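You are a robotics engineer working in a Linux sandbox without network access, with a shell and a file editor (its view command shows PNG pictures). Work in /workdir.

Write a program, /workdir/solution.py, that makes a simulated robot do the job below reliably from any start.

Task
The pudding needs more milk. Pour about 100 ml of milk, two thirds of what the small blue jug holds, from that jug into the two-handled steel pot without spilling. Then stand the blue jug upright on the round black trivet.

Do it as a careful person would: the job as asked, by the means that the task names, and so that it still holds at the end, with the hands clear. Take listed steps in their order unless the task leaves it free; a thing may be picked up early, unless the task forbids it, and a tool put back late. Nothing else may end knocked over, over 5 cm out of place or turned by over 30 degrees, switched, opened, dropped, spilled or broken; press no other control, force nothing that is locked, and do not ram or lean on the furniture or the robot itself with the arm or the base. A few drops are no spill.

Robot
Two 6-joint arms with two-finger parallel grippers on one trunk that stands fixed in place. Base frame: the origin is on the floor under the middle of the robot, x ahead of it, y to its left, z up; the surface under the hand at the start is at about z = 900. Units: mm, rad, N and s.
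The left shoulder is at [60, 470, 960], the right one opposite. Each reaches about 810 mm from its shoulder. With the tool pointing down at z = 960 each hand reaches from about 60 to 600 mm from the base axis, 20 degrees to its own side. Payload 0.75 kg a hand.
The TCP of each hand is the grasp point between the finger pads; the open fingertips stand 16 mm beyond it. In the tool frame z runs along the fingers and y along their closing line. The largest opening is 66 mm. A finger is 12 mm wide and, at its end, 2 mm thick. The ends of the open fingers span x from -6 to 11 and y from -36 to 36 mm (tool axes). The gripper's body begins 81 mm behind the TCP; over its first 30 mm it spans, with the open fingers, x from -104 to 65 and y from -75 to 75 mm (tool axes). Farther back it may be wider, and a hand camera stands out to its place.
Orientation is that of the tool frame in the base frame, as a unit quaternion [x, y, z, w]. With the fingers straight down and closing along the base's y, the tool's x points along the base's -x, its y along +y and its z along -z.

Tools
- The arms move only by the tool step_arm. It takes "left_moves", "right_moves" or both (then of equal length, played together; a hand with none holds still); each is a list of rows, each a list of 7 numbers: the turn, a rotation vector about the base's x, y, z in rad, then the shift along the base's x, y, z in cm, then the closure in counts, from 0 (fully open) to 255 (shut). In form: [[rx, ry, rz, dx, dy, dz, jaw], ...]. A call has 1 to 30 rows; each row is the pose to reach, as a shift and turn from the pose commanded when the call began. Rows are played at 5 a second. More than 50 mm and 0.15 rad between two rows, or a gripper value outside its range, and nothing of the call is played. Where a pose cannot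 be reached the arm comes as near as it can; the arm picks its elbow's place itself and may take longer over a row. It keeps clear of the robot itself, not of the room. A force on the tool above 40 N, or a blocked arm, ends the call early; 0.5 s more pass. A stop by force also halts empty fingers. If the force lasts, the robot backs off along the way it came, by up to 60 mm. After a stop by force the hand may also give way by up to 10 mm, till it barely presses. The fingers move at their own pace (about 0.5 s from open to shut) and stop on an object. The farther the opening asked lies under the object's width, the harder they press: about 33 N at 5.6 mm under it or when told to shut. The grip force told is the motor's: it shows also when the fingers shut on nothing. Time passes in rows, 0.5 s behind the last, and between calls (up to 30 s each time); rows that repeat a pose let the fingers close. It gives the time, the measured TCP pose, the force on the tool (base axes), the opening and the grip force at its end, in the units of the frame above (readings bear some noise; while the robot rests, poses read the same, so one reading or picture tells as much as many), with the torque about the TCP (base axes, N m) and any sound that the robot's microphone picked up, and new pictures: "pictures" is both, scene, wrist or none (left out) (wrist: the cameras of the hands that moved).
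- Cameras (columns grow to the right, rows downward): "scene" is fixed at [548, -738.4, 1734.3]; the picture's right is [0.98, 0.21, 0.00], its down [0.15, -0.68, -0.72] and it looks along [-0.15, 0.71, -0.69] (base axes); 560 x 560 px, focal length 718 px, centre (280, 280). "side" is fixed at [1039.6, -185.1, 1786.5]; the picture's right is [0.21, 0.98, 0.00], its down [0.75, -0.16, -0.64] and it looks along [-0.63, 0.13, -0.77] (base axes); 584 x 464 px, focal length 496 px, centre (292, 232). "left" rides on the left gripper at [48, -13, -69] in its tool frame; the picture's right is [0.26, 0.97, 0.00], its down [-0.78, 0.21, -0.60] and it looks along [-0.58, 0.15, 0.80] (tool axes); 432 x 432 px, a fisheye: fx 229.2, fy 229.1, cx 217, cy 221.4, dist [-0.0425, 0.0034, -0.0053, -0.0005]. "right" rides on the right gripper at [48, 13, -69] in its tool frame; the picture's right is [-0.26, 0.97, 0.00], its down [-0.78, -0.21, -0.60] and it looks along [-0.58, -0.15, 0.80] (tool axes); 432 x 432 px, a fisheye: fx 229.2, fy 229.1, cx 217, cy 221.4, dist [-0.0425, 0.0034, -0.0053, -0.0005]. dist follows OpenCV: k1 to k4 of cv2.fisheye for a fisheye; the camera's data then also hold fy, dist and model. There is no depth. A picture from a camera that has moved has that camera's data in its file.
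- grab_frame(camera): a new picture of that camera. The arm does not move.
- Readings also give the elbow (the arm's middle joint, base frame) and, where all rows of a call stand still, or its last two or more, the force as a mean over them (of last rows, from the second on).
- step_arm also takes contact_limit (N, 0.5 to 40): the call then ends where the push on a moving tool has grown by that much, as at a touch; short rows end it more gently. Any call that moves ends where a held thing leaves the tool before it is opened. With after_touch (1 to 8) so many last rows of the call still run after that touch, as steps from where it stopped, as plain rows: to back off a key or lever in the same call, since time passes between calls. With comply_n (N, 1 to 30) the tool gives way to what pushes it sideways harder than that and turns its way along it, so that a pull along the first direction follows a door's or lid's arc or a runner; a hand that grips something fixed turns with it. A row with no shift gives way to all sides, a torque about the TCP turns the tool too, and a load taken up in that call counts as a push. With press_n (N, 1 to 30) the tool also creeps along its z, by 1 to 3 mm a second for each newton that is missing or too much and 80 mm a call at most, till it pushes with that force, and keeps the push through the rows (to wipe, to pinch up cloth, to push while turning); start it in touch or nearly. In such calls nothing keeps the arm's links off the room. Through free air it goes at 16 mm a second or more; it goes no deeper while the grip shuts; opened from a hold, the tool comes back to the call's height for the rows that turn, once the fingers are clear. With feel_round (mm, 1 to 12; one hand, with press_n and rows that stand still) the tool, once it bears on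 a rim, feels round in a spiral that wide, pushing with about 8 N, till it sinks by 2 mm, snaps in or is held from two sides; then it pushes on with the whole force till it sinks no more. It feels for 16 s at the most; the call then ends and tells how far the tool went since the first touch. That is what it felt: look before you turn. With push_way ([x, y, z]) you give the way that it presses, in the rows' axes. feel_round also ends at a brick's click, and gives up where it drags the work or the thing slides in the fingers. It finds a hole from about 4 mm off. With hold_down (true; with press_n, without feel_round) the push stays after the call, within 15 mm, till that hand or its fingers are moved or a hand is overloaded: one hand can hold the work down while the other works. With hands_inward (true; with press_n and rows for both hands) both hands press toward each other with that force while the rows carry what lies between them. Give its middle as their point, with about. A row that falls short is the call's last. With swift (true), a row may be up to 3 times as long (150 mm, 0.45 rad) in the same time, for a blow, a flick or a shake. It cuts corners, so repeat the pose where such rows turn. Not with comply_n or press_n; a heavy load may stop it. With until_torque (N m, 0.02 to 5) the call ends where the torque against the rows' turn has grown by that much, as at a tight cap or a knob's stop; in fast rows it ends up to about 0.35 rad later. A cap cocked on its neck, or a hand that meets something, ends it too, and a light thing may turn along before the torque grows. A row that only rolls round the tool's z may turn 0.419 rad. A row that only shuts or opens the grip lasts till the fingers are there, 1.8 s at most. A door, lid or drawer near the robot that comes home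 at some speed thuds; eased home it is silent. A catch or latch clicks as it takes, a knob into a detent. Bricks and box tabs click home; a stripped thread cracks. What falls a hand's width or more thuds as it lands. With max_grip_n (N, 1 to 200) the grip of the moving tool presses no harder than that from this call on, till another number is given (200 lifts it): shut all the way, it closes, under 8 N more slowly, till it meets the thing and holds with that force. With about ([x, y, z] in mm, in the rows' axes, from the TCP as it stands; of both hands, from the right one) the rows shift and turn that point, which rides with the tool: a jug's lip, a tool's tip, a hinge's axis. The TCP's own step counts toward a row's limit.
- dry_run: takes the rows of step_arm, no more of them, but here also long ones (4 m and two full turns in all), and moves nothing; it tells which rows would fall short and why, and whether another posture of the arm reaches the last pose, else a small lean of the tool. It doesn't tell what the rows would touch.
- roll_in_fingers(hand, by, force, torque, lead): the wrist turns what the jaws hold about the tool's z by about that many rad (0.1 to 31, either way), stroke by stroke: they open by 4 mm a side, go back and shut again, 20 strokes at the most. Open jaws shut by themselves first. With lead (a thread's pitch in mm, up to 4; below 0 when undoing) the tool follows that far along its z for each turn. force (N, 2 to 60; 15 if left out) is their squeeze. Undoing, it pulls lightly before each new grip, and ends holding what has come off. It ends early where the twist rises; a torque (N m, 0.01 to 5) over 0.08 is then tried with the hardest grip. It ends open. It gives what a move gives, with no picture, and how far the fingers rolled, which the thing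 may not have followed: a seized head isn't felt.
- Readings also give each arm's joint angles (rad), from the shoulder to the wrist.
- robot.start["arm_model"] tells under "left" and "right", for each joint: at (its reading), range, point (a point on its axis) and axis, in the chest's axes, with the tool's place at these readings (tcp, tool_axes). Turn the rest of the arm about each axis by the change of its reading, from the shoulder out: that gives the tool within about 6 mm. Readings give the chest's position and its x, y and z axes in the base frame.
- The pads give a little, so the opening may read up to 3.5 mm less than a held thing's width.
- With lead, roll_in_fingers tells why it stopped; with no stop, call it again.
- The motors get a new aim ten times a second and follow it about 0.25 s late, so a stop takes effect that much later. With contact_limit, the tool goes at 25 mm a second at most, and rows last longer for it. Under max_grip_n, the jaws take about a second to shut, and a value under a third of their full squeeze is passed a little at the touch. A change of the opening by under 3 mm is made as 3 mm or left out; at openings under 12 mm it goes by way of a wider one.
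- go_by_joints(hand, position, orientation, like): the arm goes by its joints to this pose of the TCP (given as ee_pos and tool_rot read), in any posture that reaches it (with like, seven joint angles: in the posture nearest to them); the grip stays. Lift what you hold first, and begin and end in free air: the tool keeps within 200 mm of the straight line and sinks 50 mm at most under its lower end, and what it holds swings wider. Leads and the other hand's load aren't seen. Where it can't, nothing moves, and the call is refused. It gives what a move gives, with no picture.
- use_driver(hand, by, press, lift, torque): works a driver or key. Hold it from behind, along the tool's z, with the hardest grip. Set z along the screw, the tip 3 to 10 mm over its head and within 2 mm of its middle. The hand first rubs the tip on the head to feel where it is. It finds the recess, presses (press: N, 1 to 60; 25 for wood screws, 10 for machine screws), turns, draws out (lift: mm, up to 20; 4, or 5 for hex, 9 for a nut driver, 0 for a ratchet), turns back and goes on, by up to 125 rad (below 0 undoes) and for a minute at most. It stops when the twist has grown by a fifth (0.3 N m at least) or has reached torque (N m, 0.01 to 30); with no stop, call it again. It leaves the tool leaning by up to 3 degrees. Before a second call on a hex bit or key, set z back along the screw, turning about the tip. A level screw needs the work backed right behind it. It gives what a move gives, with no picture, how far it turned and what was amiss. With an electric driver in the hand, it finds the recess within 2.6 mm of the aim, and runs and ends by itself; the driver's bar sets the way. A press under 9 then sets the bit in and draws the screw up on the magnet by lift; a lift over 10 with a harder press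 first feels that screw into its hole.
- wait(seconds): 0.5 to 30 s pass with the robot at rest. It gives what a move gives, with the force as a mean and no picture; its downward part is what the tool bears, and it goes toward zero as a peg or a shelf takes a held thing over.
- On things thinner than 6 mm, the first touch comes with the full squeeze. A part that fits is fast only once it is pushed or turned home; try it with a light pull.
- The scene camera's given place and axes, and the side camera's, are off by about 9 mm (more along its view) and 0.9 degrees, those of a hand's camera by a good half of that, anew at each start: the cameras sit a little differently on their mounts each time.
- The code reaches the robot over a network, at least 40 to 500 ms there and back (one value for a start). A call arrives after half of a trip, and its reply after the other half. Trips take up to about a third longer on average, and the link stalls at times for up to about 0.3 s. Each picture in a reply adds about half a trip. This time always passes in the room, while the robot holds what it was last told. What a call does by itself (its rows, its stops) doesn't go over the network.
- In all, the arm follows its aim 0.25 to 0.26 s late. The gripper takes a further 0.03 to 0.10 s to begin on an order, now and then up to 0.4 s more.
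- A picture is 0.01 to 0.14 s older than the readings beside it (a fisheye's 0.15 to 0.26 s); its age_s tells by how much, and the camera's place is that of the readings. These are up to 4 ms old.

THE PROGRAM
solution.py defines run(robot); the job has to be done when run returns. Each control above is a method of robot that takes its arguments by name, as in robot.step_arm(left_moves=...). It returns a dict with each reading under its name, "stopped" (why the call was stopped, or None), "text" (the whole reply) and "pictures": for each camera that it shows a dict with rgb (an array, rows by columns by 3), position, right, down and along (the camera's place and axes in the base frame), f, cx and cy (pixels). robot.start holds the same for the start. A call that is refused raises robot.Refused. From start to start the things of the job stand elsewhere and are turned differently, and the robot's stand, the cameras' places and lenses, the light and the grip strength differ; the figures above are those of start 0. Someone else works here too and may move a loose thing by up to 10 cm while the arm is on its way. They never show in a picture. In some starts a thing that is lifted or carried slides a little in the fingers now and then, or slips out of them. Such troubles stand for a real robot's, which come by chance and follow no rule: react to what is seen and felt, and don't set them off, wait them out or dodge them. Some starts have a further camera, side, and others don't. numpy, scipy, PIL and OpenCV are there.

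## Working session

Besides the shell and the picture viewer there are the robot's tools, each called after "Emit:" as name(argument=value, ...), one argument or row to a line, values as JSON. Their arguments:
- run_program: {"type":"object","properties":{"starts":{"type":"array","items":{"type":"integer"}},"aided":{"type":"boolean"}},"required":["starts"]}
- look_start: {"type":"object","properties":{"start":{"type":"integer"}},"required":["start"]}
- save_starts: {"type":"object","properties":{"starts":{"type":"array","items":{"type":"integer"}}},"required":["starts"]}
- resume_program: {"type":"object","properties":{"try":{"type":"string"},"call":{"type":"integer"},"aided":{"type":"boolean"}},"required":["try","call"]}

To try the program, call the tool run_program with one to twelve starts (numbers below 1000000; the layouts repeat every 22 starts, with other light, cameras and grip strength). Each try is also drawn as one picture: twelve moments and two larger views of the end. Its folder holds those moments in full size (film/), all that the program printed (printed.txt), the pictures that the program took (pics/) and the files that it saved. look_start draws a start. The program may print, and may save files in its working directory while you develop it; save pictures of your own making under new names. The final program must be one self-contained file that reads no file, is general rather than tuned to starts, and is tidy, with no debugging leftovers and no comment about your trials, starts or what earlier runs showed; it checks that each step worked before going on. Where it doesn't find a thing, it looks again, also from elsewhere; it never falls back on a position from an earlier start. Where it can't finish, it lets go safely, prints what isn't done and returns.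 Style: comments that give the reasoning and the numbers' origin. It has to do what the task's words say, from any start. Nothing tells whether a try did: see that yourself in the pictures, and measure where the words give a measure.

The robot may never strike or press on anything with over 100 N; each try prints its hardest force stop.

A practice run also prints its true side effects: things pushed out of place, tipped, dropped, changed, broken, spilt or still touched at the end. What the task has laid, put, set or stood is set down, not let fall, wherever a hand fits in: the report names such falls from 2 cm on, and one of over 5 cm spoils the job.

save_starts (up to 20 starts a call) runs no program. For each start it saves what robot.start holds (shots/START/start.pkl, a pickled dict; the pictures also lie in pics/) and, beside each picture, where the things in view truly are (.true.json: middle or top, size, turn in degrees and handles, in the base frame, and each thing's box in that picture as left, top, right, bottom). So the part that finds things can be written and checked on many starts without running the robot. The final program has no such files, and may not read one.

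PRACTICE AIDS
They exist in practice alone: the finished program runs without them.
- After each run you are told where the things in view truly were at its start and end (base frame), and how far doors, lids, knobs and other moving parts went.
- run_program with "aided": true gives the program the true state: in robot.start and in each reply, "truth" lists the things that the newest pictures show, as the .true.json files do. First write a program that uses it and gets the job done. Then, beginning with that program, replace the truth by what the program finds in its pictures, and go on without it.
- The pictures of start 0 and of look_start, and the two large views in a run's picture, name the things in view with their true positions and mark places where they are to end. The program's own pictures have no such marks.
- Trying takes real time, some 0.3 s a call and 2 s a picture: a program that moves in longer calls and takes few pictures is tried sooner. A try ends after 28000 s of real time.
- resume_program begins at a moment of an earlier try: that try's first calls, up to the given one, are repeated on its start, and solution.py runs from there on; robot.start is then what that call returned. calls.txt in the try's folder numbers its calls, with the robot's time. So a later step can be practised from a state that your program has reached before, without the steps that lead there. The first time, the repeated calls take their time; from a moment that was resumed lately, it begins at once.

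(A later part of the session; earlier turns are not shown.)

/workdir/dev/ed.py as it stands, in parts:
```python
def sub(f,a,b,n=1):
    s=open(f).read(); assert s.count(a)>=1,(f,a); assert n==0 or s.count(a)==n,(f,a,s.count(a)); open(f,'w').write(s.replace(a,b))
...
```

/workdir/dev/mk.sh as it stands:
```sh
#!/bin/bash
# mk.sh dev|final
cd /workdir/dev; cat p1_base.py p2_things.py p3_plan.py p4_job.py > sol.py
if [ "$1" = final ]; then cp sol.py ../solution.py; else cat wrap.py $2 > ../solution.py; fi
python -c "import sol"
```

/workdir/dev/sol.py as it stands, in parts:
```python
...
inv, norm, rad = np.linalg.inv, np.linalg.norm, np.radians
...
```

```bash
cd /workdir/dev; cat p3_plan.py
```

```text
# ------------------------------------------------------------------------------------------------ plans
# A state of the jug is x, y and z of its mouth, the heading of its spout, and its tilt toward the spout.
# A hold is a hand's pose in the jug's frame. Merits and costs are mm of room to spare.
Hold = namedtuple('Hold', 'side grasp cost pours')
Leg = namedtuple('Leg', 'merit hold path keys')
BACK = 85.  # this far back along the fingers their tips are 5 cm over the jug
LIFT = 18.  # how high the jug is carried: clear of the arm's 1 cm of sag, but with little way to fall if it slips
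CLEAR, PLENTY, HOPELESS = 22., 20., -60.  # the least distance from the pot; merits that leave no wish, or no hope


def posed(state):
    R = rz(state[..., 3]) @ ry(state[..., 4])
    return frame(R, state[..., :3] - R @ MOUTH)


def state_of(J):
    return np.r_[apply(J, MOUTH), heading(J[:3, 1]) - np.pi / 2, np.arctan2(-J[2, 0], J[2, 2])]


def raised(state, d):
    return state + d * np.eye(5)[2]


def between(keys, n):
    return np.concatenate([np.linspace(a, b, n + 1)[1:] for a, b in zip(keys, keys[1:])])


def standing(places, tilts=(0,)):
    """The jug's states with its foot on these places, at 24 headings each."""
    return np.array([[*(place + rz(yaw) @ ry(angle) @ MOUTH), yaw, angle]
                     for place in places for yaw in rad(np.arange(0, 360, 15)) for angle in tilts])


def pinch(side, where, hand, lean):
    """A pinch of the wall, where degrees from the spout, with the tool leaning along the wall to either hand.

    The pads lie 15 mm under the rim, where the neck is straight enough for them not to creep, and 5 degrees
    outward like the wall below. The lean, toward the camera's side, keeps the wrist within reach. Only a
    pinch abreast of the spout that leans toward it ends up level, and out of the stream, when pouring.
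    """
    R = rz(rad(where - 90)) @ rx(rad(5)) @ ry(hand * rad(lean)) @ np.diag([hand, -hand, -1.])
    cost = 3 * (hand == SENSE[side]) + 3 * (abs(where) in (45, 135)) + (lean - 20)  # the camera sees best outside
    return Hold(side, frame(R, 27.3 * level(rad(where)) + 84.5 * UP), cost, where == 90 * hand)


# From 21 degrees of lean on, the inner finger's edge meets the rim, unless it comes to lie in the spout.
HOLDS = [pinch(side, sign * where, hand * sign, lean) for side in SHOULDER for sign in (1, -1)
         for where, hand, lean in [*itertools.product(range(45, 136, 15), (1, -1), [20]), (60, 1, 26)]]


def ease_at(holds, states):
    """For each hold and state of the standing jug: the room for coming, gripping and lifting."""
    M = posed(states) @ np.array([hold.grasp for hold in holds])[:, None]
    M = np.array([M, backed(M, BACK), shifted(M, LIFT * UP)])
    left = np.array([[hold.side == 'left'] for hold in holds])
    return np.minimum(np.where(left, ease(M, 'left'), ease(M, 'right')).min(0), PLENTY)


class Goal:
    """Where a leg is to end. A kind of goal lists its ways to end as their keys, their room and their costs."""

    def __init__(self):
        self.known = {}

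    def ends(self, hold):
        """The best few ways to end with this hold."""
        name = hold.side, hold.pours, hold.grasp.tobytes()
        if name not in self.known:
            ways = [(min(room, PLENTY), cost, keys) for keys, room, cost in self.ways(hold) if room > HOPELESS]
            self.known[name] = sorted(ways, key=lambda way: way[1] - way[0])[:10]
        return self.known[name]


class Standing(Goal):
    """Standing the jug in one of these states."""

    def __init__(self, states, costs=0.):
        super().__init__()
        self.states, self.costs = states, costs + np.zeros(len(states))

    def ways(self, hold):
        M = posed(self.states) @ hold.grasp
        room = ease(np.array([M, backed(M, 45), shifted(M, LIFT * UP)]), hold.side).min(0)
        return zip(np.stack([raised(self.states, LIFT), self.states], 1), room, self.costs)


class Pouring(Goal):
    """Tilting the jug over the pot, from well before the first drop up to the last tilt."""

    def __init__(self, pot, first, last):
        super().__init__()
        self.pot, self.first = pot, first
        self.tilts = np.r_[first - rad(14), np.linspace(first - rad(4), last, 4)]

    def state(self, hold, yaw, offset, angle):
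        """The lip offset from the pot's middle toward the shoulder, and as low as the rim lets jug and hand go."""
        R = rz(yaw) @ ry(angle)
        lowest = ((np.r_[JUG.hull, apply(hold.grasp, HAND_HULL)] - LIP) @ R[2]).min()
        offset = offset + 280 * max(self.first - rad(4) - angle, 0)  # 5 mm a degree nearer while nothing can run yet
        lip = self.pot + offset * unit((SHOULDER[hold.side] - self.pot) * FLAT) + (CLEAR + 4 - lowest) * UP
        return np.r_[lip + R @ (MOUTH - LIP), yaw, angle]

    def ways(self, hold):
        """The spout points back at the shoulder, some 25 degrees off that line so that the wrist stays bent."""
        home = (SHOULDER[hold.side] - self.pot) * FLAT
        for off, offset, near in itertools.product((15, 25, 35), (15, 30, 45), (420, 470)) if hold.pours else ():
            yaw = heading(home) + SENSE[hold.side] * rad(off)
            entry = self.pot + max(norm(home) - near, 120) * unit(home) + (MOUTH[2] + CLEAR + 10) * UP
            keys = np.array([np.r_[entry, yaw, rad(12)], *(self.state(hold, yaw, offset, t) for t in self.tilts)])
            yield keys, ease(posed(keys) @ hold.grasp, hold.side).min(), 0.3 * (offset - 15) + 0.1 * abs(off - 25)


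class Planner:
    """Chooses hand, hold and route so that the arm stays at ease and everything clears the pot."""

    def __init__(self, pot, ears, trivet, bare):
        self.pot, self.ears, self.trivet = pot, [pot + s * EAR_AT * level(ears) for s in (1, -1)], trivet
        bare = bare[(self.clearance(bare) > 75) & (norm((bare - trivet) * FLAT, axis=1) > TRIVET_R + 75)]
        left, right = (norm((bare - S) * FLAT, axis=1) for S in SHOULDER.values())
        # Places to change the grip at: the best for both arms alike, and those that favour either.
        picks = {np.maximum(left + bias, right - bias).argmin() for bias in (-70, -35, 0, 35, 70) if len(bare)}
        self.stops = standing(bare[sorted(picks)])

    def clearance(self, X):
        """How far points are from the pot, taken as three upright cylinders."""
        parts = [(self.pot, RIM_OUT), *((ear, EAR_R) for ear in self.ears)]
        return np.maximum(np.min([norm((X - c) * FLAT, axis=-1) - r for c, r in parts], 0), X[..., 2] - RIM_Z)

    def floor(self, states):
        """The least height of the carried jug's mouth; it has risen over the trivet 2 cm before the foot gets there."""
        near = np.clip((TRIVET_R + 80 - norm((states[..., :3] - self.trivet) * FLAT, axis=-1)) / 30, 0, 1)
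        return COUNTER + near * (TRIVET_Z - COUNTER) + LIFT + MOUTH[2]

    def route(self, hold, start, end):
        """The best way from start to the keys of end: turning either way round, bowed toward the shoulder or not."""
        short, legs = wrap(end[0, 3] - start[3]), []
        for spun, bow, high in itertools.product((short, short - np.sign(short) * 2 * np.pi), (0, 60, 120), (0, 0.5, 1)):
            keys = end + (start[3] + spun - end[0, 3]) * np.eye(5)[3]
            middle = (start + keys[0]) / 2
            middle[:3] += bow * unit((SHOULDER[hold.side] - middle[:3]) * FLAT)
            middle[0] = max(middle[0], min(start[0], end[0, 0]))  # not out over the counter's edge
            middle[2] = min(start[2], end[0, 2]) + high * abs(start[2] - end[0, 2])
            path = np.r_[[start], between([start, middle, keys[0]], 16)]
            path[:, 2] = np.maximum(path[:, 2], self.floor(path))
            J = posed(np.r_[path, between(keys, 4)])
            M = J @ hold.grasp
            if abs(np.diff(inverse(M, hold.side), axis=0)).max() < 0.6:  # else a roll joint would pass its end
                free = self.clearance(np.concatenate([apply(J, JUG.hull), apply(M, HAND_HULL)], 1)).min()
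                room = ease(M, hold.side)
                # A tight spot at the start is the same for all routes; only what is tighter still counts.
                room = room[room < room[:2].min() - 2].min(initial=min(room[len(path):].min(), PLENTY))
                merit = room - 5 * max(CLEAR - free, 0) - 0.02 * bow - high - 0.5 * abs(spun)
                legs.append(Leg(merit, hold, path, keys))
        return max(legs, key=lambda leg: leg.merit, default=Leg(-np.inf, hold, None, None))

    def direct(self, holds, start, goal, held=False):
        """The best single leg. The room at its two ends bounds its merit, so only few routes need to be tried."""
        options = []
        for hold, here in zip(holds, [PLENTY] if held else ease_at(holds, start[None])[:, 0]):
            if here > HOPELESS:
                options += [(room, cost + hold.cost + PLENTY - here, hold, keys) for room, cost, keys in goal.ends(hold)]
        best = Leg(-np.inf, None, None, None)
        for room, cost, hold, keys in sorted(options, key=lambda option: option[1] - option[0])[:30]:
            if room - cost > best.merit + 2:
                leg = self.route(hold, start, keys)
                best = max(best, leg._replace(merit=min(room, leg.merit) - cost), key=lambda leg: leg.merit)
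        return best

    def plan(self, holds, start, goal, held):
        """The next leg, and whether it ends at the goal rather than at a place to change the grip.

        What the legs lack of PLENTY adds up, and each change of grip has to be worth its while.
        """
        best = self.direct(holds, start, goal, held)
        if best.merit >= 0 or not len(self.stops):
            return best, True
        change, final, merit = PLENTY + 18, True, best.merit
        onward = np.array([self.direct(HOLDS, stop, goal).merit for stop in self.stops])
        at_stop = ease_at(HOLDS, self.stops) - [[hold.cost] for hold in HOLDS]
        hops = np.minimum(at_stop[:, :, None], at_stop[:, None]).max(0)
        onward = np.maximum(onward, (hops + onward).max(1) - change) - change  # or by way of a second stop
        for stop, rest in sorted(zip(self.stops, onward), key=lambda pair: -pair[1]):
            if PLENTY + rest > merit + 2:
                leg = self.direct(holds, start, Standing(stop[None]), held)
                if leg.merit + rest > merit:
                    best, final, merit = leg, False, leg.merit + rest
        return best, final
```

```bash
cd /workdir/dev; cat p4_job.py
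```

```text
# ---------------------------------------------------------------------------------------------- the job
WANTED, STATED, SLACK = 100., 150., 15.  # ml: to be poured, in the jug as the task says, and "about"
# From the jug's shape: the ml under each level, and the tilt at which it runs over with so many ml in it.
LEVELS = [10, 20, 30, 40, 50, 60, 70], [2, 28, 60, 96, 130, 160, 185]
BRIM = [20, 50, 100, 150, 190], rad([79, 72, 63, 54, 44])
PARK = {side: frame(np.diag([-1., 1, -1]), [300, S[1], 1160]) for side, S in SHOULDER.items()}  # beside the work
SHALLOW = 91.  # pads higher than this on the wall sit on the flared rim, where the jug creeps
ON_TRIVET = 52.  # this far off the trivet's middle, the jug's foot is still 1 cm inside its edge


class Hand(Arm):
    """An arm with its camera, and with what it has learnt about its own errors."""

    def __init__(self, robot, side):
        super().__init__(robot, side)
        self.mount, self.open_pictures = nominal_mount(side), [robot.start['pictures'][side]]
        self.askew, self.offset = np.eye(3), np.zeros(3)
        self.unlucky = []  # where it was when something went wrong; the next look is taken from elsewhere

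    def look(self, calibrate=False):
        picture = self.robot.grab_frame(camera=self.side)['pictures'][self.side]
        if self.opening > 64:
            self.open_pictures.append(picture)
        if calibrate:
            mount, share = find_mount(self.open_pictures[-6:], self.side)
            if share < 0.5:
                raise Hitch(f'cannot make out the {self.side} fingers')
            self.mount = mount
        view = View(picture, self.mount)
        # The lens is dark from 60 degrees off its axis, and the finger rail fills the picture's foot.
        y, x = (np.indices(view.free.shape) - view.c[::-1, None, None]) / view.f[0]
        view = view.without(finger_mask(view, self.opening) | (np.hypot(x, y) > 1) | (y > 0.63))
        return view.at(self.pose @ self.mount)

    def righted(self, M, R):
        """A pose that this hand's camera gives, turned about the TCP: its place is read well, its bearing is not."""
        return pivoted(M, R, self.pose[:3, 3])

    def look_level(self):
        view = self.look()
        return view.at(self.righted(view.pose, plumb(straight_edges(view))))

    def face(self, target, distance, elevation, high):
        """Brings the camera to where it shows target high rad above the picture's middle, clear of the fingers."""
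        poses, merits = [], []
        for aside, up in itertools.product(rad([0, 15, -15, 30, -30, 50, -50]), (UP, -UP)):
            along = -np.cos(elevation) * level(self.toward(target) + aside) - np.sin(elevation) * UP
            right = unit(np.cross(along, up))
            camera = frame(np.array([right, np.cross(along, right), along]).T @ rx(-high), target - distance * along)
            poses.append(camera @ inv(self.mount))
            headroom = apply(poses[-1], OPEN_HULL)[:, 2].min() - ALOFT
            failures = sum(gap(poses[-1], M) < 50 for M in self.unlucky)
            merits.append(min(ease(poses[-1], self.side), PLENTY + headroom, PLENTY) - 15 * abs(aside) - 20 * failures)
        self.jaw = OPEN
        self.swing(poses[np.argmax(merits)])

    def park(self):
        if gap(self.pose, PARK[self.side]) > 40:
            self.swing(PARK[self.side])

    def learn(self, read, R):
        """Notes that a jug which is read so is truly turned as R. The joints' play and sag turn with the arm's plane."""
        Z = rz(self.toward(read[:3, 3]))
        self.askew = Z.T @ read[:3, :3] @ R.T @ Z

    def as_read(self, J):
        Z = rz(self.toward(J[:3, 3]))
        return shifted(pivoted(J, Z @ self.askew @ Z.T, apply(J, MOUTH)), self.offset)

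    def as_true(self, J):
        Z = rz(self.toward(J[:3, 3]))
        return shifted(pivoted(J, Z @ self.askew.T @ Z.T, apply(J, MOUTH)), -self.offset)


class Job:
    def __init__(self, robot):
        self.robot, self.hands = robot, {side: Hand(robot, side) for side in SHOULDER}
        self.aims = {camera: None for camera in ('scene', 'side') if camera in robot.start['pictures']}
        self.jug = self.pot = self.ears = self.trivet = self.bare = None
        self.hand = self.hold = None  # the hand that is at the jug, and its hold once it has shut
        self.way_back = None  # while the jug is over the pot: how it leaves
        self.full, self.left = None, STATED  # ml in the jug at first, and now
        self.gauged = False  # whether a hand has looked into the jug since it was found or last poured from
        self.misread = 0.  # by how much the tilt was overrated in an earlier pour
        self.troubled = False  # whether a hitch has yet to be recovered from

    # ---- seeing

    def fixed_view(self, camera):
        return View(self.robot.grab_frame(camera=camera)['pictures'][camera], self.aims[camera])

    def views(self):
        """The fixed cameras; these again with the free hands out of their way; then those hands' own cameras."""
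        yield from map(self.fixed_view, self.aims)
        free = [hand for hand in self.hands.values() if hand is not self.hand]
        for hand in free:
            hand.park()
        yield from map(self.fixed_view, self.aims)
        for hand in free:
            for x, y in (450, 250), (500, 100), (400, 0):
                hand.face(np.array([x, -SENSE[hand.side] * y, COUNTER]), 400, rad(55), rad(22))
                yield hand.look_level()
            hand.park()

    def search(self, find, name):
        for view in self.views():
            found = find(view)
            if found is not None:
                return found
        raise Stuck(f'no camera shows {name}')

    def off_trivet(self, J):
        return np.inf if self.trivet is None else norm((J[:3, 3] - self.trivet) * FLAT)

    def upright(self, hand, J):
        """The true pose of a standing jug that a hand reads as J."""
        J = hand.righted(J, turn(np.cross(J[:3, 2], UP)))
        return shifted(J, ((TRIVET_Z if self.off_trivet(J) < TRIVET_R else COUNTER) - J[2, 3]) * UP)

    @staticmethod
    def standing_jug(view):
        J, share = find_jug(view, COUNTER)
        return J if share > 0.6 and tilt(J) < 0.25 else None

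    def sight(self, hand, view, guess=None):
        """Finds the standing jug in a hand's view, first near the guess. Notes its true pose, gives the one read."""
        J, share = (None, 0) if guess is None else refind_jug(view, [guess], 30)
        if share < 0.7:
            J = self.standing_jug(view)
            J, share = (J, 0) if J is None else fit_jug(view, J)
        if share < 0.6 or tilt(J) > 0.25:
            self.jug = None
            raise Hitch('the jug is not standing where it was')
        self.jug = self.upright(hand, J)
        return J

    def gauge(self, expected):
        """A look into the standing jug, just steep enough to see its far wall down to the milk: the ml, or None."""
        hand = self.hands[nearest(self.jug[:3, 3])]
        self.make_way(hand)
        depth = MOUTH[2] - np.interp(expected, *LEVELS[::-1])
        hand.face(apply(self.jug, MOUTH), 190, np.arctan((depth + 18) / 58), rad(18))
        view = hand.look()
        height = milk_level(view, self.sight(hand, view))
        return None if height is None else np.interp(height, *LEVELS)

    def check_milk(self):
        """Sees how much is in the jug. A glint may pass for the milk's edge, so a surprise has to show twice."""
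        seen = self.gauge(self.left)
        if seen is None or abs(seen - self.left) > 12:
            first, seen = seen, self.gauge(self.left - 25)
            if seen is None or first is not None and abs(seen - first) > 10:
                seen = self.left
        if self.full is None:
            self.full = self.left = seen
        elif self.left < self.full:
            self.misread += (np.interp(self.left, *BRIM) - np.interp(seen, *BRIM)) / 2  # half: it may not recur
            self.left = seen
        self.gauged = True

    def survey(self):
        """Brings the places of pot and trivet up to date. Tells whether the trivet was seen.

        A fixed camera is aimed a degree or two wrong, some cm at its distance. The hands know better where
        the jug is, so the camera's aim is first set right by the jug.
        """
        pot = trivet = None
        for camera in self.aims:
            view = self.fixed_view(camera)
            J, share = refind_jug(view, [self.jug], 70)
            if share > 0.6:
                seen, known = (unit(apply(M, MIDDLE) - view.eye) for M in (J, self.jug))
                self.aims[camera] = pivoted(view.pose, turn(np.cross(seen, known)), view.eye)
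            if self.aims[camera] is not None:
                view = view.at(self.aims[camera])
                view = view.without(JUG.mask(view.within(self.jug), inside=True))
                pot = find_pot(view) if pot is None else pot
                trivet = find_trivet(view) if trivet is None else trivet
            if pot is not None and trivet is not None:
                break
        self.pot, self.trivet = self.pot if pot is None else pot, self.trivet if trivet is None else trivet
        return trivet is not None

    def scout(self):
        """A hand looks at the pot's handles and at the counter before it, which the fixed cameras may not see."""
        hand = self.hands[nearest(self.pot)]
        self.make_way(hand)
        hand.face(self.pot * FLAT + [-150, 30 * SENSE[hand.side], COUNTER], 390, rad(52), rad(24))
        view = hand.look_level()
        self.pot = find_pot(view, self.pot)
        if self.pot is None:
            raise Hitch('the pot is not where it was')
        self.ears, self.bare = find_ears(view, self.pot), find_bare(view, self.jug)

    def look_round(self):
        """Finds whatever is not known, at first or after a surprise."""
        if self.jug is None:
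            self.jug, self.gauged = self.search(self.standing_jug, 'the jug standing'), False
        if self.hold is None and not self.gauged:
            self.check_milk()
        self.survey()
        if self.pot is None:
            self.pot = self.search(find_pot, 'the pot')
        if self.trivet is None:
            self.trivet = self.search(find_trivet, 'the trivet')
        if self.bare is None:
            self.scout()

    # ---- handling

    def other(self, hand):
        return next(other for other in self.hands.values() if other is not hand)

    def make_way(self, hand):
        self.other(hand).park()

    def held(self):
        """The pose of the held jug as its arm reads it."""
        return self.hand.pose @ inv(self.hold.grasp)

    def pick(self, hold):
        """Comes down over the jug's wall in steps, each aimed by a new picture, then shuts and lifts."""
        hand, planned = self.hands[hold.side], self.jug
        self.make_way(hand)
        hand.jaw = OPEN
        hand.swing(backed(planned @ hold.grasp, BACK))
        J = self.sight(hand, hand.look(calibrate=True), planned)
        if gap(self.jug, planned) > 30 or norm(rotvec(self.jug, planned)) > 0.3:
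            return  # it has been moved, so another hold may be better
        self.hand, hand.jaw = hand, AJAR
        for back in (45, 20, 0):  # the tips are 12 mm over the rim, 12 mm under it, and home
            true = self.upright(hand, J)  # noted before the last step, in which a finger might nudge it
            hand.learn(J, true[:3, :3])
            hand.offset = apply(J, MOUTH) - apply(true, MOUTH)
            hand.trace([backed(J @ hold.grasp, back)], step=6)
            hand.settle(1.5)
            aimed, (J, share) = J, fit_jug(hand.look(), J, twist=KNOWN)
            if share < 0.45 or gap(J @ hold.grasp, aimed @ hold.grasp) > 12:
                raise Hitch('the jug shifted under the fingers')
        hand.grip(SHUT)
        if not 2 < hand.opening < 12:
            raise Hitch('the fingers did not shut on the wall')
        self.hold = hold._replace(grasp=inv(J) @ hand.pose, cost=0)
        self.check_hold()
        self.carry([raised(state_of(true), LIFT)], step=5)
        hand.settle(3.)
        self.check_hold()

    def check_hold(self):
        """Sees how the jug lies in the fingers by now. Tells whether it is still held well."""
        hand, J = self.hand, self.held()
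        view = hand.look()
        fit, share = fit_jug(view, J, twist=KNOWN)
        if share < 0.7:
            guesses = [shifted(J @ pivoted(np.eye(4), ry(a), MOUTH), -d * UP) for a in (0, -0.25, 0.25) for d in (0, 15)]
            fit, share = max((fit, share), refind_jug(view, guesses, 20, KNOWN), key=lambda f: f[1])
        grasp = inv(fit) @ hand.pose
        if share > 0.45 and abs(norm(grasp[:2, 3]) - 28) < 8 and grasp[2, 3] < 114:  # the wall is between the tips
            self.hold = self.hold._replace(grasp=grasp)
        elif hand.opening < 2:
            self.hold = None
            raise Hitch('the jug has slipped out of the fingers')
        self.jug = hand.as_true(self.held())
        return self.hold.grasp[2, 3] < SHALLOW

    def carry(self, states, **pace):
        self.hand.trace([self.hand.as_read(J) @ self.hold.grasp for J in posed(np.array(states))], **pace)
        self.jug = self.hand.as_true(self.held())

    def set_down(self, state):
        self.carry([raised(state, 14)], step=6)
        self.hand.settle(2.)
        self.hand.touch_down(50)
        self.let_go()

    def let_go(self):
        """Opens, draws the fingers off the wall without brushing it, and sees that the jug stands."""
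        hand, grasp, J = self.hand, self.hold.grasp, self.held()
        self.hold = None
        hand.grip(AJAR)
        J, share = fit_jug(hand.look(), J, twist=KNOWN)
        if share > 0.5:
            hand.trace([backed(frame(hand.pose[:3, :3], (J @ grasp)[:3, 3]), 12)], step=5)
        self.withdraw()
        self.sight(hand, hand.look(), J)

    def withdraw(self):
        """Draws the empty hand back along its tapered fingers, which sweeps nothing, till the tips are 3 cm over a jug."""
        hand = self.hand
        base = TRIVET_Z if self.off_trivet(hand.pose) < TRIVET_R else COUNTER
        hand.trace([backed(hand.pose, max(base + MOUTH[2] + 50 - hand.pose[2, 3], 1))], step=8)
        self.hand = None

    def planner(self):
        return Planner(self.pot, self.ears, self.trivet, self.bare)

    def bring(self, goal):
        """Takes one step toward the goal: picks the jug up, or carries it. Gives the leg once it is at the goal."""
        held = self.hold is not None
        leg, final = self.planner().plan([self.hold] if held else HOLDS, state_of(self.jug), goal, held)
        if leg.merit < 2 * HOPELESS:
            raise Stuck('the arms cannot reach far enough')
        if not held:
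            self.pick(leg.hold)
            return None
        way, planned = norm(np.diff(leg.path[:, :3], axis=0), axis=1).sum(), np.array([self.pot, self.trivet])
        for part in np.array_split(leg.path, int(way / 90) + 1):
            self.carry(part, step=7, twist=0.05)
            if not self.check_hold() and self.put_down_here():
                return None
            self.survey()
            if norm([self.pot, self.trivet] - planned, axis=1).max() > 30:
                return None  # one of them has been moved
        if not final:
            self.set_down(leg.keys[-1])
        return leg if final else None

    def put_down_here(self):
        """Stands the jug where it is, if it is low over the counter or the trivet and not over the trivet's edge."""
        off, state = self.off_trivet(self.jug), state_of(self.jug)
        base = TRIVET_Z if off < TRIVET_R else COUNTER
        if abs(off - TRIVET_R) < 42 or self.jug[2, 3] > base + 50:
            return False
        self.set_down(np.r_[state[:2], base + MOUTH[2], state[3], 0])
        return True

    # ---- pouring

    def watch(self, watcher, lines):
        """The jug's true tilt, as the idle hand sees it from the side. The holding arm learns from it.

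        The idle hand is at rest, so the edges from all its pictures, kept in lines, add up.
        """
        hand, view = self.hand, watcher.look()
        J = refind_jug(view, [self.jug], 45)[0]
        hidden = finger_mask(view.within(J @ self.hold.grasp), hand.opening)
        J, share = fit_jug(view.without(hidden), J)
        if share < 0.55:
            raise Hitch('the idle hand cannot make out the jug')
        for X in (apply(J @ self.hold.grasp, OPEN_HULL), apply(J, JUG.hull)):
            cv2.fillConvexPoly(hidden, cv2.convexHull(view.project(X).astype(np.int32)), 1)
        lines.append(straight_edges(view.without(hidden)))
        R = plumb(np.concatenate(lines))
        hand.learn(self.held(), R @ J[:3, :3])
        self.jug = hand.as_true(self.held())
        pot = find_pot(view.at(watcher.righted(view.pose, R)).without(JUG.mask(view.within(J), inside=True)), self.pot)
        if pot is not None and norm(pot - self.pot) > 50:  # from so low, its distance is judged only to 3 cm
            self.pot = pot
            raise Hitch('the pot is not where it was')
        return state_of(self.jug)[4]

    def pour(self):
        """Tilts the jug, 4 degrees a second, to where no more than the rest stays in it. Repeating this does no harm."""
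        if self.hold is not None and self.hold.grasp[2, 3] > SHALLOW:
            self.hold = self.hold._replace(pours=False)  # so the plan will have it stood down and gripped anew
        last = np.interp(self.full - WANTED, *BRIM) + self.misread
        leg = self.bring(Pouring(self.pot, np.interp(self.left, *BRIM), last))
        if leg is None or self.hold.grasp[2, 3] > SHALLOW:
            return
        hand, watcher, keys, lines = self.hand, self.other(self.hand), leg.keys, []
        self.way_back = keys[:3], hand.askew
        self.carry(between(keys[:2], 4), step=9, twist=0.04)
        watcher.face(self.pot + 70 * UP + 15 * level(hand.toward(self.pot)), 290, rad(30), rad(22))
        angle, self.gauged = self.watch(watcher, lines), False
        for state in [*keys[2:-1], *(keys[-1] - rad(short) * np.eye(5)[4] for short in (2.5, 0, 0, 0))]:
            if angle < state[4] - rad(0.5):
                self.carry([state], step=6, twist=0.015)
                angle = self.watch(watcher, lines)
        self.robot.wait(seconds=5)
        self.left = np.interp(self.misread - max(angle, self.watch(watcher, lines)), -BRIM[1], BRIM[0])
        self.leave_pot()

    def leave_pot(self):
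        """Tips the jug back over the pot, lets the last drop fall there, and takes it out from over the rim."""
        (entry, ready, brim), askew = self.way_back
        angle = state_of(self.hand.as_true(self.held()))[4]
        if angle > brim[4]:
            self.carry([brim], step=6, twist=0.04)
            self.robot.wait(seconds=1.5)
        self.make_way(self.hand)
        self.hand.askew = askew
        self.carry([ready, entry] if angle > ready[4] else [entry], step=9, twist=0.05)
        self.way_back = None
        self.check_hold()

    def stand(self):
        """Stands the jug on the trivet, in its middle if the arm reaches that.

        Else the jug goes up to 3 cm toward the shoulder, and then leans that way too: each degree brings the
        wrist 4.5 mm nearer. It would topple from 30 degrees; from 12 it sinks upright against the opened fingers.
        """
        trivet = self.trivet
        places = trivet + np.outer((0, 10, 20, 30), unit((SHOULDER[nearest(trivet)] - trivet) * FLAT))
        states = standing(places, rad([0, 3, 6, 9, 12]))
        ends = apply(posed(states), [[0, 0, 0], [-18, 0, 0]])  # the foot's middle, and that of jug and handle
        off = norm((ends - trivet) * FLAT, axis=-1).max(1)
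        leg = self.bring(Standing(states[off < 40], (0.5 * off + 3 * np.degrees(states[:, 4]))[off < 40]))
        if leg is None:
            return
        if not self.survey():
            view = self.hand.look_level()
            self.trivet = find_trivet(view.without(JUG.mask(view.within(self.jug), inside=True)), trivet)
        if self.trivet is not None and norm(self.trivet - trivet) < 20:
            self.set_down(leg.keys[-1] + np.r_[self.trivet - trivet, 0, 0])

    # ---- the whole

    @property
    def poured(self):
        return 0. if self.full is None else self.full - self.left

    @property
    def placed(self):
        return self.hold is None and self.jug is not None and self.off_trivet(self.jug) < ON_TRIVET

    def work(self):
        """Looks, and does the next thing that is due. Tells whether all is done."""
        self.look_round()
        if self.poured < WANTED - SLACK:
            self.pour()
        elif not self.placed:
            self.stand()
        else:
            return True
        return False

    def leave_off(self):
        """Stands the jug down if it is still held, else parks the hands. Tells whether they are parked."""
        if self.hold is None:
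            for hand in self.hands.values():
                hand.park()
            return True
        if not self.put_down_here():
            stops = self.planner().stops
            if not len(stops):
                raise Stuck('there is no place to stand the jug')
            leg = self.bring(Standing(stops))
            if leg is not None:
                self.set_down(leg.keys[-1])
        return False

    def recover(self):
        """Gets back to a state that can be planned from."""
        for hand in self.hands.values():
            hand.unlucky.append(hand.pose)
        if self.hold is not None and self.way_back is not None:
            self.leave_pot()
        elif self.hold is not None:
            self.check_hold()
        elif self.hand is not None:
            self.way_back = self.jug = None
            if 1 < self.hand.opening < 20:
                self.hand.grip(AJAR)
            self.withdraw()
        self.troubled = False

    def persist(self, step, hitches):
        """Repeats a step till it is done, through so many hitches at the most."""
        for _ in range(50):
            try:
                if self.troubled:
                    self.recover()
                if step():
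                    return
            except Hitch as hitch:
                print(f'Hitch: {hitch}.')
                self.troubled, hitches = True, hitches - 1
                if hitches < 0:
                    break
        raise Stuck('trying again does not help')


def run(robot):
    job = Job(robot)
    for step, hitches in (job.work, 10), (job.leave_off, 5):
        try:
            job.persist(step, hitches)
        except Stuck as reason:
            print(f'Giving up: {reason}.')
    amount_right = abs(job.poured - WANTED) <= SLACK
    print(f"{'Done' if amount_right else 'Not done'}: about {job.poured:.0f} of {WANTED:.0f} ml are poured.")
    print('Done: the jug stands on the trivet.' if job.placed else 'Not done: the jug does not stand on the trivet.')
```

```bash
cd /workdir/dev; cat wrap.py; cat summ.py; cat ed.py; cat t16.py; ls ../runs | tail -20
```

```text
# dev wrapper: logs every call and the Job's steps
import sys, os, time, pickle, traceback; sys.path.insert(0,'/workdir/dev')
import sol
from dbg2 import *
class Spy:
    def __init__(s,robot):
        s._r=robot; s.start=robot.start; s.Refused=robot.Refused; s.log=[('start',{},robot.start)]; s.f=open('log.txt','a'); s.truth={}; s.t=0; s.fmax=0; s.note(robot.start)
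    def note(s,r):
        for t in r.get('truth',[]) or []:
            if 'centre' in t: s.truth[t['name']]=t
        s.t=r.get('time_s',s.t)
        for h in ('left','right'):
            if h+'_contact_force' in r: s.fmax=max(s.fmax,norm(r[h+'_contact_force']))
    def __getattr__(s,n):
        def call(*a,**k):
            r=getattr(s._r,n)(*a,**k); s.log.append((n,k,r)); s.note(r); return r
        return call
    def say(s,*a): print(len(s.log)-1,f'{s.t:.0f}s',*a,file=s.f,flush=True)
    def save(s): pickle.dump(s.log,open('log.pkl','wb'))
def brief(x):
    if isinstance(x,sol.Leg): return f"Leg({x.merit:.0f} {x.hold and x.hold.side} {x.hold and show(x.hold.grasp)} to {None if x.keys is None else x.keys[-1]})"
    if isinstance(x,tuple): return '('+', '.join(brief(y) for y in x)+')'
    if isinstance(x,np.ndarray) and x.shape==(4,4): return show(x)
    if isinstance(x,np.ndarray) and x.shape==(3,3): return str(deg(Rotation.from_matrix(x).as_rotvec()))
    if isinstance(x,np.ndarray) and x.size>8: return f'array{x.shape}'
    if isinstance(x,(float,np.floating)): return f'{x:.3f}'
    return str(x)
def run(robot):
    R=Spy(robot); jobs=[]; depth=[0]
    def tap(owner,name,extra=None,top=False):
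        f=getattr(owner,name)
        def g(*a,**k):
            depth[0]+=not isinstance(owner,type) and owner is sol
            try: r=f(*a,**k)
            except sol.Hitch as h: R.say('  !',name,h); raise
            finally: depth[0]-=not isinstance(owner,type) and owner is sol
            if depth[0]==0: R.say(name,brief(r),extra(*a) if extra else '')
            if name in ('look',): R.log[-1][2]['view']=(r.pose,a[0].mount,a[0].opening)
            return r
        setattr(owner,name,g)
    def tj(j=None):
        t=R.truth.get('milk jug'); return '' if t is None else f"| true {t['centre']} yaw {t.get('yaw')} tilt {t.get('tilt')}"
    def mine(j): 
        if j.jug is None: return 'no jug'
        f,R.fmax=R.fmax,0
        return f"mid {apply(j.jug,[-18.4,0,50]).round()} yaw {deg(heading(-j.jug[:3,0])):.0f} tilt {deg(tilt(j.jug)):.1f} {tj()} F{f:.0f}"
    for n in ('fit_jug','refind_jug','find_jug','plumb','find_pot','find_trivet','find_mount','milk_level','find_bare','find_ears'): tap(sol,n)
    tap(sol.Planner,'plan')
    tap(sol.Job,'sight',lambda j,*a: mine(j)); tap(sol.Job,'gauge'); tap(sol.Job,'check_milk',lambda j: f'full {j.full:.0f} left {j.left:.0f} misread {deg(j.misread):.1f}')
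    tap(sol.Job,'survey',lambda j: f"pot {j.pot} trivet {j.trivet} | {[R.truth.get(n,{}).get('centre') for n in ('steel pot','trivet')]}")
    tap(sol.Job,'check_hold',lambda j: f"grasp {show(j.hold.grasp)} open {j.hand.opening} askew {deg(Rotation.from_matrix(j.hand.askew).as_rotvec())} {j.hand.offset} {mine(j)}")
    tap(sol.Job,'watch',lambda j,*w: f"deg {deg(state_of(j.jug)[4]):.1f} lip {(apply(j.jug,LIP)-j.pot).round()} askew {deg(Rotation.from_matrix(j.hand.askew).as_rotvec())} {j.hand.offset} {mine(j)}")
    tap(sol.Arm,'touch_down',lambda h,m: f"{h.pose[:3,3]} {h.reply[h.side+'_contact_force']}")
    tap(sol.Hand,'face',lambda h,*a: f"{h.side} {show(h.pose)} ease {ease(h.pose,h.side):.0f}")
    look=sol.Hand.look
    def look2(h,*a,**k):
        v=look(h,*a,**k); R.log[-1][2]['view']=(v.pose,h.mount,h.opening); R.log[-1][2]['by']=sys._getframe(1).f_code.co_name; return v
    sol.Hand.look=look2
    hook=globals().get('HOOK')
    if hook: hook(R)
    t0=time.process_time()
    try: sol.run(R)
    except Exception: R.say(traceback.format_exc()); raise
    finally: R.say('cpu',round(time.process_time()-t0)); R.save()
import sys,re,glob
# one-paragraph digest of each run
for pat in sys.argv[1:]:
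  for d in sorted(glob.glob(f'/workdir/runs/{pat}*')):
    try: L=open(d+'/log.txt').read().splitlines()
    except OSError: continue
    out=[]; fmax=0; last=''
    for l in L:
        w=l.split()
        if len(w)<3: continue
        m=re.search(r' F(\d+)$',l); fmax=max(fmax,int(m[1])) if m else fmax
        if w[2]=='plan':
            m=re.search(r'Leg\((\S+) (\w+)',l); s=f"{m[2][0]}{m[1]}{'' if 'True' in l else '>'}"; out.append(s)
        elif w[2]=='gauge': out.append('G'+w[3][:5])
        elif w[2]=='!': out.append('!'+' '.join(w[3:8])+f'@{w[0]}')
        elif w[2]=='check_hold' and w[3]=='False': out.append(f'slid@{w[0]}')
        elif w[2]=='watch': last=re.search(r'deg (\S+)',l)[1]+'/'+l.split('tilt')[-1].split()[0]+' lip'+re.search(r'lip (\[.*?\])',l)[1].replace(' ','')
        elif w[2]=='touch_down': out.append('td')
        elif w[2]=='cpu': out.append(f'{w[1]} cpu{w[3]}')
        elif 'Traceback' in l: out.append('CRASH')
    print(d.split('/')[-1],' '.join(out),'| tilt',last,'F',fmax)
def sub(f,a,b,n=1):
    s=open(f).read(); assert s.count(a)>=1,(f,a); assert n==0 or s.count(a)==n,(f,a,s.count(a)); open(f,'w').write(s.replace(a,b))
def cut(f,a,b,new):
    s=open(f).read(); i=s.index(a); j=len(s) if b is None else s.index(b,i); open(f,'w').write(s[:i]+new+s[j:])
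from dbg2 import *
ims=[]
for run in sys.argv[1:]:
    L=pickle.load(open(f'/workdir/runs/{run}/log.pkl','rb'))
    for i,v,r in logged(run,by=('gauge',)):
        J,s=find_jug(v,COUNTER); J,s=fit_jug(v,J)
        h=milk_level(v,J)
        local=v.within(J)
        pts=None if h is None else apply(J,rings(PROFILE([h])-WALL,[h],heading(-local.eye)+np.linspace(-.7,.7,7))[0])
        im=overlay(v,None,z=3,pts=pts); c=((v.project(apply(J,85*UP))+.5)*3).astype(int)
        im=np.pad(im,((170,170),(170,170),(0,0)))[c[1]:c[1]+340,c[0]:c[0]+340].copy()
        cv2.putText(im,f'{run[4:]} {i} {h and round(h,1)}',(5,20),0,0.6,(0,255,255),2); ims.append(im)
out(ims,4)
012_start2
012_start24
013_start0
013_start5
014_start0
015_start0
015_start2
015_start5
015_start7
016_start13
016_start18
016_start7
017_start29
017_start35
017_start40
017_start6
018_start29
018_start57
018_start62
018_start9
```

```bash
cd /workdir/runs; for d in 018_* 017_* 016_*; do echo $d; grep -E " watch |check_milk" $d/log.txt | sed -E 's/askew.*\| true/|/' | cut -c1-130; done
```

```text
018_start29
3 4s check_milk None full 152 left 152 misread 0.0
122 189s watch 0.727 deg 41.7 lip [-50. -34.  93.] | [577.0, -97.0, 1100.0] yaw 59.0 tilt 42 F23
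124 193s watch 0.850 deg 48.7 lip [-10.  -9.  83.] | [613.0, -72.0, 1098.0] yaw 61.0 tilt 49 F25
126 197s watch 0.983 deg 56.3 lip [-7. -7. 64.] | [622.0, -77.0, 1088.0] yaw 55.0 tilt 56 F26
128 200s watch 1.110 deg 63.6 lip [-12.  -7.  63.] | [616.0, -79.0, 1095.0] yaw 57.0 tilt 64 F24
130 203s watch 1.212 deg 69.5 lip [-11. -10.  65.] | [617.0, -87.0, 1103.0] yaw 60.0 tilt 69 F24
132 206s watch 1.278 deg 73.2 lip [-15.  -7.  70.] | [612.0, -84.0, 1112.0] yaw 58.0 tilt 72 F20
134 212s watch 1.284 deg 73.6 lip [-15.  -6.  70.] | [612.0, -84.0, 1113.0] yaw 59.0 tilt 72 F14
167 272s check_milk None full 152 left 50 misread 0.8
018_start57
3 4s check_milk None full 152 left 152 misread 0.0
117 207s watch 0.727 deg 41.6 lip [-62. -43.  94.] | [569.0, -50.0, 1093.0] yaw 63.0 tilt 40 F20
119 211s watch 0.855 deg 49.0 lip [-25. -14.  81.] | [603.0, -21.0, 1093.0] yaw 64.0 tilt 48 F27
121 215s watch 0.986 deg 56.5 lip [-24. -12.  62.] | [609.0, -23.0, 1084.0] yaw 60.0 tilt 56 F28
123 220s watch 1.136 deg 65.1 lip [-29. -12.  61.] | [606.0, -28.0, 1096.0] yaw 60.0 tilt 64 F24
125 223s watch 1.222 deg 70.0 lip [-26. -15.  65.] | [608.0, -35.0, 1105.0] yaw 68.0 tilt 68 F25
127 226s watch 1.264 deg 72.4 lip [-24. -16.  67.] | [609.0, -37.0, 1109.0] yaw 66.0 tilt 71 F10
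129 232s watch 1.262 deg 72.3 lip [-25. -16.  67.] | [609.0, -37.0, 1107.0] yaw 65.0 tilt 70 F3
165 307s check_milk None full 152 left 58 misread 0.9
018_start62
3 5s check_milk None full 150 left 150 misread 0.0
69 122s watch 0.710 deg 40.7 lip [-72.  63.  91.] | [553.0, -24.0, 1089.0] yaw -52.0 tilt 40 F22
71 126s watch 0.842 deg 48.3 lip [-40.  31.  82.] | [588.0, -56.0, 1088.0] yaw -49.0 tilt 48 F29
73 131s watch 0.967 deg 55.4 lip [-33.  30.  60.] | [588.0, -59.0, 1075.0] yaw -60.0 tilt 55 F30
75 135s watch 1.107 deg 63.4 lip [-35.  34.  59.] | [583.0, -55.0, 1084.0] yaw -63.0 tilt 63 F27
77 138s watch 1.210 deg 69.3 lip [-35.  36.  66.] | [582.0, -50.0, 1096.0] yaw -62.0 tilt 69 F27
79 141s watch 1.271 deg 72.8 lip [-36.  34.  71.] | [580.0, -51.0, 1105.0] yaw -63.0 tilt 72 F8
81 148s watch 1.274 deg 73.0 lip [-36.  34.  71.] | [580.0, -52.0, 1102.0] yaw -63.0 tilt 72 F3
118 219s check_milk None full 150 left 55 misread 1.0
018_start9
3 4s check_milk None full 151 left 151 misread 0.0
93 156s watch 0.683 deg 39.1 lip [-57. -41.  94.] | [508.0, -34.0, 1091.0] yaw 63.0 tilt 39 F23
95 160s watch 0.843 deg 48.3 lip [-15. -14.  80.] | [542.0, -7.0, 1086.0] yaw 68.0 tilt 48 F26
97 164s watch 0.967 deg 55.4 lip [-12.  -9.  63.] | [550.0, -6.0, 1076.0] yaw 65.0 tilt 55 F28
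99 168s watch 1.100 deg 63.0 lip [-16. -13.  63.] | [544.0, -11.0, 1083.0] yaw 68.0 tilt 63 F26
101 171s watch 1.246 deg 71.4 lip [-18. -12.  71.] | [539.0, -15.0, 1097.0] yaw 74.0 tilt 70 F7
103 178s watch 1.239 deg 71.0 lip [-18. -13.  71.] | [539.0, -15.0, 1095.0] yaw 74.0 tilt 70 F4
143 261s check_milk None full 151 left 65 misread 1.0
017_start29
3 4s check_milk None full 152 left 152 misread 0.0
173 246s watch 0.680 deg 38.9 lip [-52. -37.  95.] | [576.0, -100.0, 1098.0] yaw 55.0 tilt 39 F20
175 250s watch 0.851 deg 48.7 lip [-10. -10.  83.] | [614.0, -73.0, 1098.0] yaw 59.0 tilt 49 F21
177 254s watch 0.983 deg 56.3 lip [-9. -8. 64.] | [621.0, -78.0, 1089.0] yaw 55.0 tilt 57 F25
179 258s watch 1.112 deg 63.7 lip [ -9. -11.  64.] | [618.0, -84.0, 1097.0] yaw 57.0 tilt 64 F24
181 260s watch 1.222 deg 70.0 lip [-12. -11.  65.] | [616.0, -88.0, 1104.0] yaw 53.0 tilt 70 F19
183 263s watch 1.263 deg 72.4 lip [-15.  -9.  69.] | [613.0, -87.0, 1109.0] yaw 58.0 tilt 72 F19
185 269s watch 1.270 deg 72.8 lip [-13. -10.  69.] | [614.0, -88.0, 1111.0] yaw 58.0 tilt 72 F11
222 335s check_milk None full 152 left 50 misread 0.4
017_start35
3 4s check_milk None full 150 left 150 misread 0.0
134 179s watch 0.706 deg 40.4 lip [-51. -37.  93.] | [582.0, -54.0, 1091.0] yaw 50.0 tilt 40 F19
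136 183s watch 0.851 deg 48.8 lip [-13.  -7.  82.] | [619.0, -25.0, 1091.0] yaw 53.0 tilt 49 F25
138 186s watch 1.003 deg 57.5 lip [-8. -9. 60.] | [626.0, -31.0, 1080.0] yaw 52.0 tilt 58 F19
140 189s watch 1.142 deg 65.4 lip [-13.  -7.  62.] | [621.0, -33.0, 1094.0] yaw 51.0 tilt 66 F24
142 192s watch 1.231 deg 70.5 lip [-13. -10.  63.] | [621.0, -39.0, 1102.0] yaw 52.0 tilt 70 F22
144 193s watch 1.261 deg 72.3 lip [-14.  -9.  67.] | [618.0, -39.0, 1108.0] yaw 52.0 tilt 72 F5
146 199s watch 1.262 deg 72.3 lip [-13. -10.  67.] | [619.0, -39.0, 1107.0] yaw 52.0 tilt 72 F4
180 258s check_milk None full 150 left 50 misread 0.2
017_start40
3 5s check_milk None full 148 left 148 misread 0.0
81 141s watch 0.704 deg 40.4 lip [-73.  61.  91.] | [556.0, -25.0, 1089.0] yaw -52.0 tilt 40 F26
83 146s watch 0.867 deg 49.7 lip [-36.  30.  81.] | [588.0, -57.0, 1090.0] yaw -59.0 tilt 49 F23
85 150s watch 0.990 deg 56.7 lip [-31.  30.  59.] | [590.0, -57.0, 1074.0] yaw -61.0 tilt 56 F28
87 154s watch 1.128 deg 64.6 lip [-37.  31.  57.] | [584.0, -54.0, 1083.0] yaw -63.0 tilt 64 F28
89 157s watch 1.209 deg 69.3 lip [-35.  32.  69.] | [583.0, -52.0, 1098.0] yaw -65.0 tilt 69 F25
91 160s watch 1.275 deg 73.1 lip [-37.  31.  75.] | [581.0, -51.0, 1109.0] yaw -63.0 tilt 73 F6
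93 167s watch 1.271 deg 72.8 lip [-37.  31.  75.] | [580.0, -52.0, 1106.0] yaw -63.0 tilt 73 F5
123 228s check_milk None full 148 left 52 misread 0.7
017_start6
3 4s check_milk None full 150 left 150 misread 0.0
133 182s watch 0.726 deg 41.6 lip [-54. -36.  94.] | [523.0, -53.0, 1096.0] yaw 58.0 tilt 42 F23
135 186s watch 0.859 deg 49.2 lip [-13. -10.  78.] | [554.0, -27.0, 1087.0] yaw 67.0 tilt 49 F27
137 189s watch 0.969 deg 55.5 lip [-12.  -8.  67.] | [561.0, -31.0, 1082.0] yaw 64.0 tilt 56 F26
139 192s watch 1.128 deg 64.6 lip [-16. -10.  64.] | [553.0, -34.0, 1087.0] yaw 67.0 tilt 64 F8
141 196s watch 1.184 deg 67.8 lip [-13. -11.  61.] | [558.0, -40.0, 1085.0] yaw 69.0 tilt 68 F24
143 198s watch 1.262 deg 72.3 lip [-16. -11.  72.] | [550.0, -38.0, 1100.0] yaw 72.0 tilt 73 F18
145 204s watch 1.267 deg 72.6 lip [-16. -10.  72.] | [551.0, -38.0, 1101.0] yaw 73.0 tilt 73 F11
182 270s check_milk None full 150 left 49 misread 0.2
016_start13
3 4s check_milk None full 148 left 148 misread 0.0
88 132s watch 0.722 deg 41.4 lip [-55. -38.  93.] | [574.0, -45.0, 1093.0] yaw 61.0 tilt 41 F22
90 136s watch 0.867 deg 49.7 lip [-16.  -7.  79.] | [609.0, -14.0, 1092.0] yaw 64.0 tilt 49 F27
92 140s watch 1.001 deg 57.4 lip [-13.  -8.  61.] | [617.0, -21.0, 1084.0] yaw 62.0 tilt 57 F28
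94 143s watch 1.153 deg 66.1 lip [-16.  -8.  60.] | [614.0, -25.0, 1096.0] yaw 61.0 tilt 66 F25
96 145s watch 1.238 deg 70.9 lip [-15. -11.  66.] | [613.0, -30.0, 1107.0] yaw 59.0 tilt 70 F21
98 148s watch 1.265 deg 72.5 lip [-17.  -8.  66.] | [616.0, -31.0, 1108.0] yaw 52.0 tilt 71 F19
100 154s watch 1.264 deg 72.4 lip [-17.  -7.  66.] | [615.0, -31.0, 1110.0] yaw 53.0 tilt 71 F15
135 215s check_milk None full 148 left 54 misread 0.6
016_start18
3 4s check_milk None full 149 left 149 misread 0.0
93 136s watch 0.703 deg 40.3 lip [-64. -56.  90.] | [548.0, -14.0, 1088.0] yaw 67.0 tilt 40 F23
95 140s watch 0.877 deg 50.3 lip [-23. -28.  81.] | [587.0, 14.0, 1091.0] yaw 67.0 tilt 50 F24
97 143s watch 0.988 deg 56.6 lip [-23. -25.  57.] | [586.0, 15.0, 1076.0] yaw 65.0 tilt 56 F28
99 146s watch 1.134 deg 65.0 lip [-26. -27.  62.] | [580.0, 11.0, 1091.0] yaw 69.0 tilt 65 F28
101 149s watch 1.228 deg 70.4 lip [-26. -27.  68.] | [581.0, 8.0, 1102.0] yaw 71.0 tilt 70 F25
103 151s watch 1.262 deg 72.3 lip [-25. -29.  69.] | [580.0, 5.0, 1107.0] yaw 71.0 tilt 72 F5
105 157s watch 1.259 deg 72.1 lip [-25. -29.  69.] | [580.0, 5.0, 1105.0] yaw 71.0 tilt 72 F3
142 219s check_milk None full 149 left 51 misread 0.2
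016_start7
3 4s check_milk None full 150 left 150 misread 0.0
106 162s watch 0.691 deg 39.6 lip [-60. -33.  93.] | [580.0, -99.0, 1098.0] yaw 55.0 tilt 40 F24
108 166s watch 0.859 deg 49.2 lip [-18.  -8.  84.] | [620.0, -75.0, 1099.0] yaw 58.0 tilt 50 F15
110 170s watch 0.981 deg 56.2 lip [-16.  -4.  61.] | [623.0, -76.0, 1086.0] yaw 58.0 tilt 57 F26
112 174s watch 1.123 deg 64.3 lip [-19.  -6.  61.] | [619.0, -81.0, 1094.0] yaw 58.0 tilt 65 F26
114 176s watch 1.219 deg 69.8 lip [-20.  -7.  68.] | [617.0, -86.0, 1106.0] yaw 59.0 tilt 70 F25
116 179s watch 1.278 deg 73.2 lip [-19.  -8.  74.] | [617.0, -88.0, 1116.0] yaw 63.0 tilt 73 F6
118 185s watch 1.268 deg 72.6 lip [-18.  -8.  74.] | [617.0, -88.0, 1113.0] yaw 62.0 tilt 73 F5
154 250s check_milk None full 150 left 48 misread 0.4
```

```bash
cd /workdir/dev; python - <<'E'
from ed import *
sub('p4_job.py',"BRIM = [20, 50, 100, 150, 190], rad([79, 72, 63, 54, 44])","BRIM = [20, 50, 100, 150, 190], rad([79.7, 72.7, 63.5, 54, 44])")
E
./mk.sh final; wc ../solution.py
```

```text
 1407  9238 68363 ../solution.py
```

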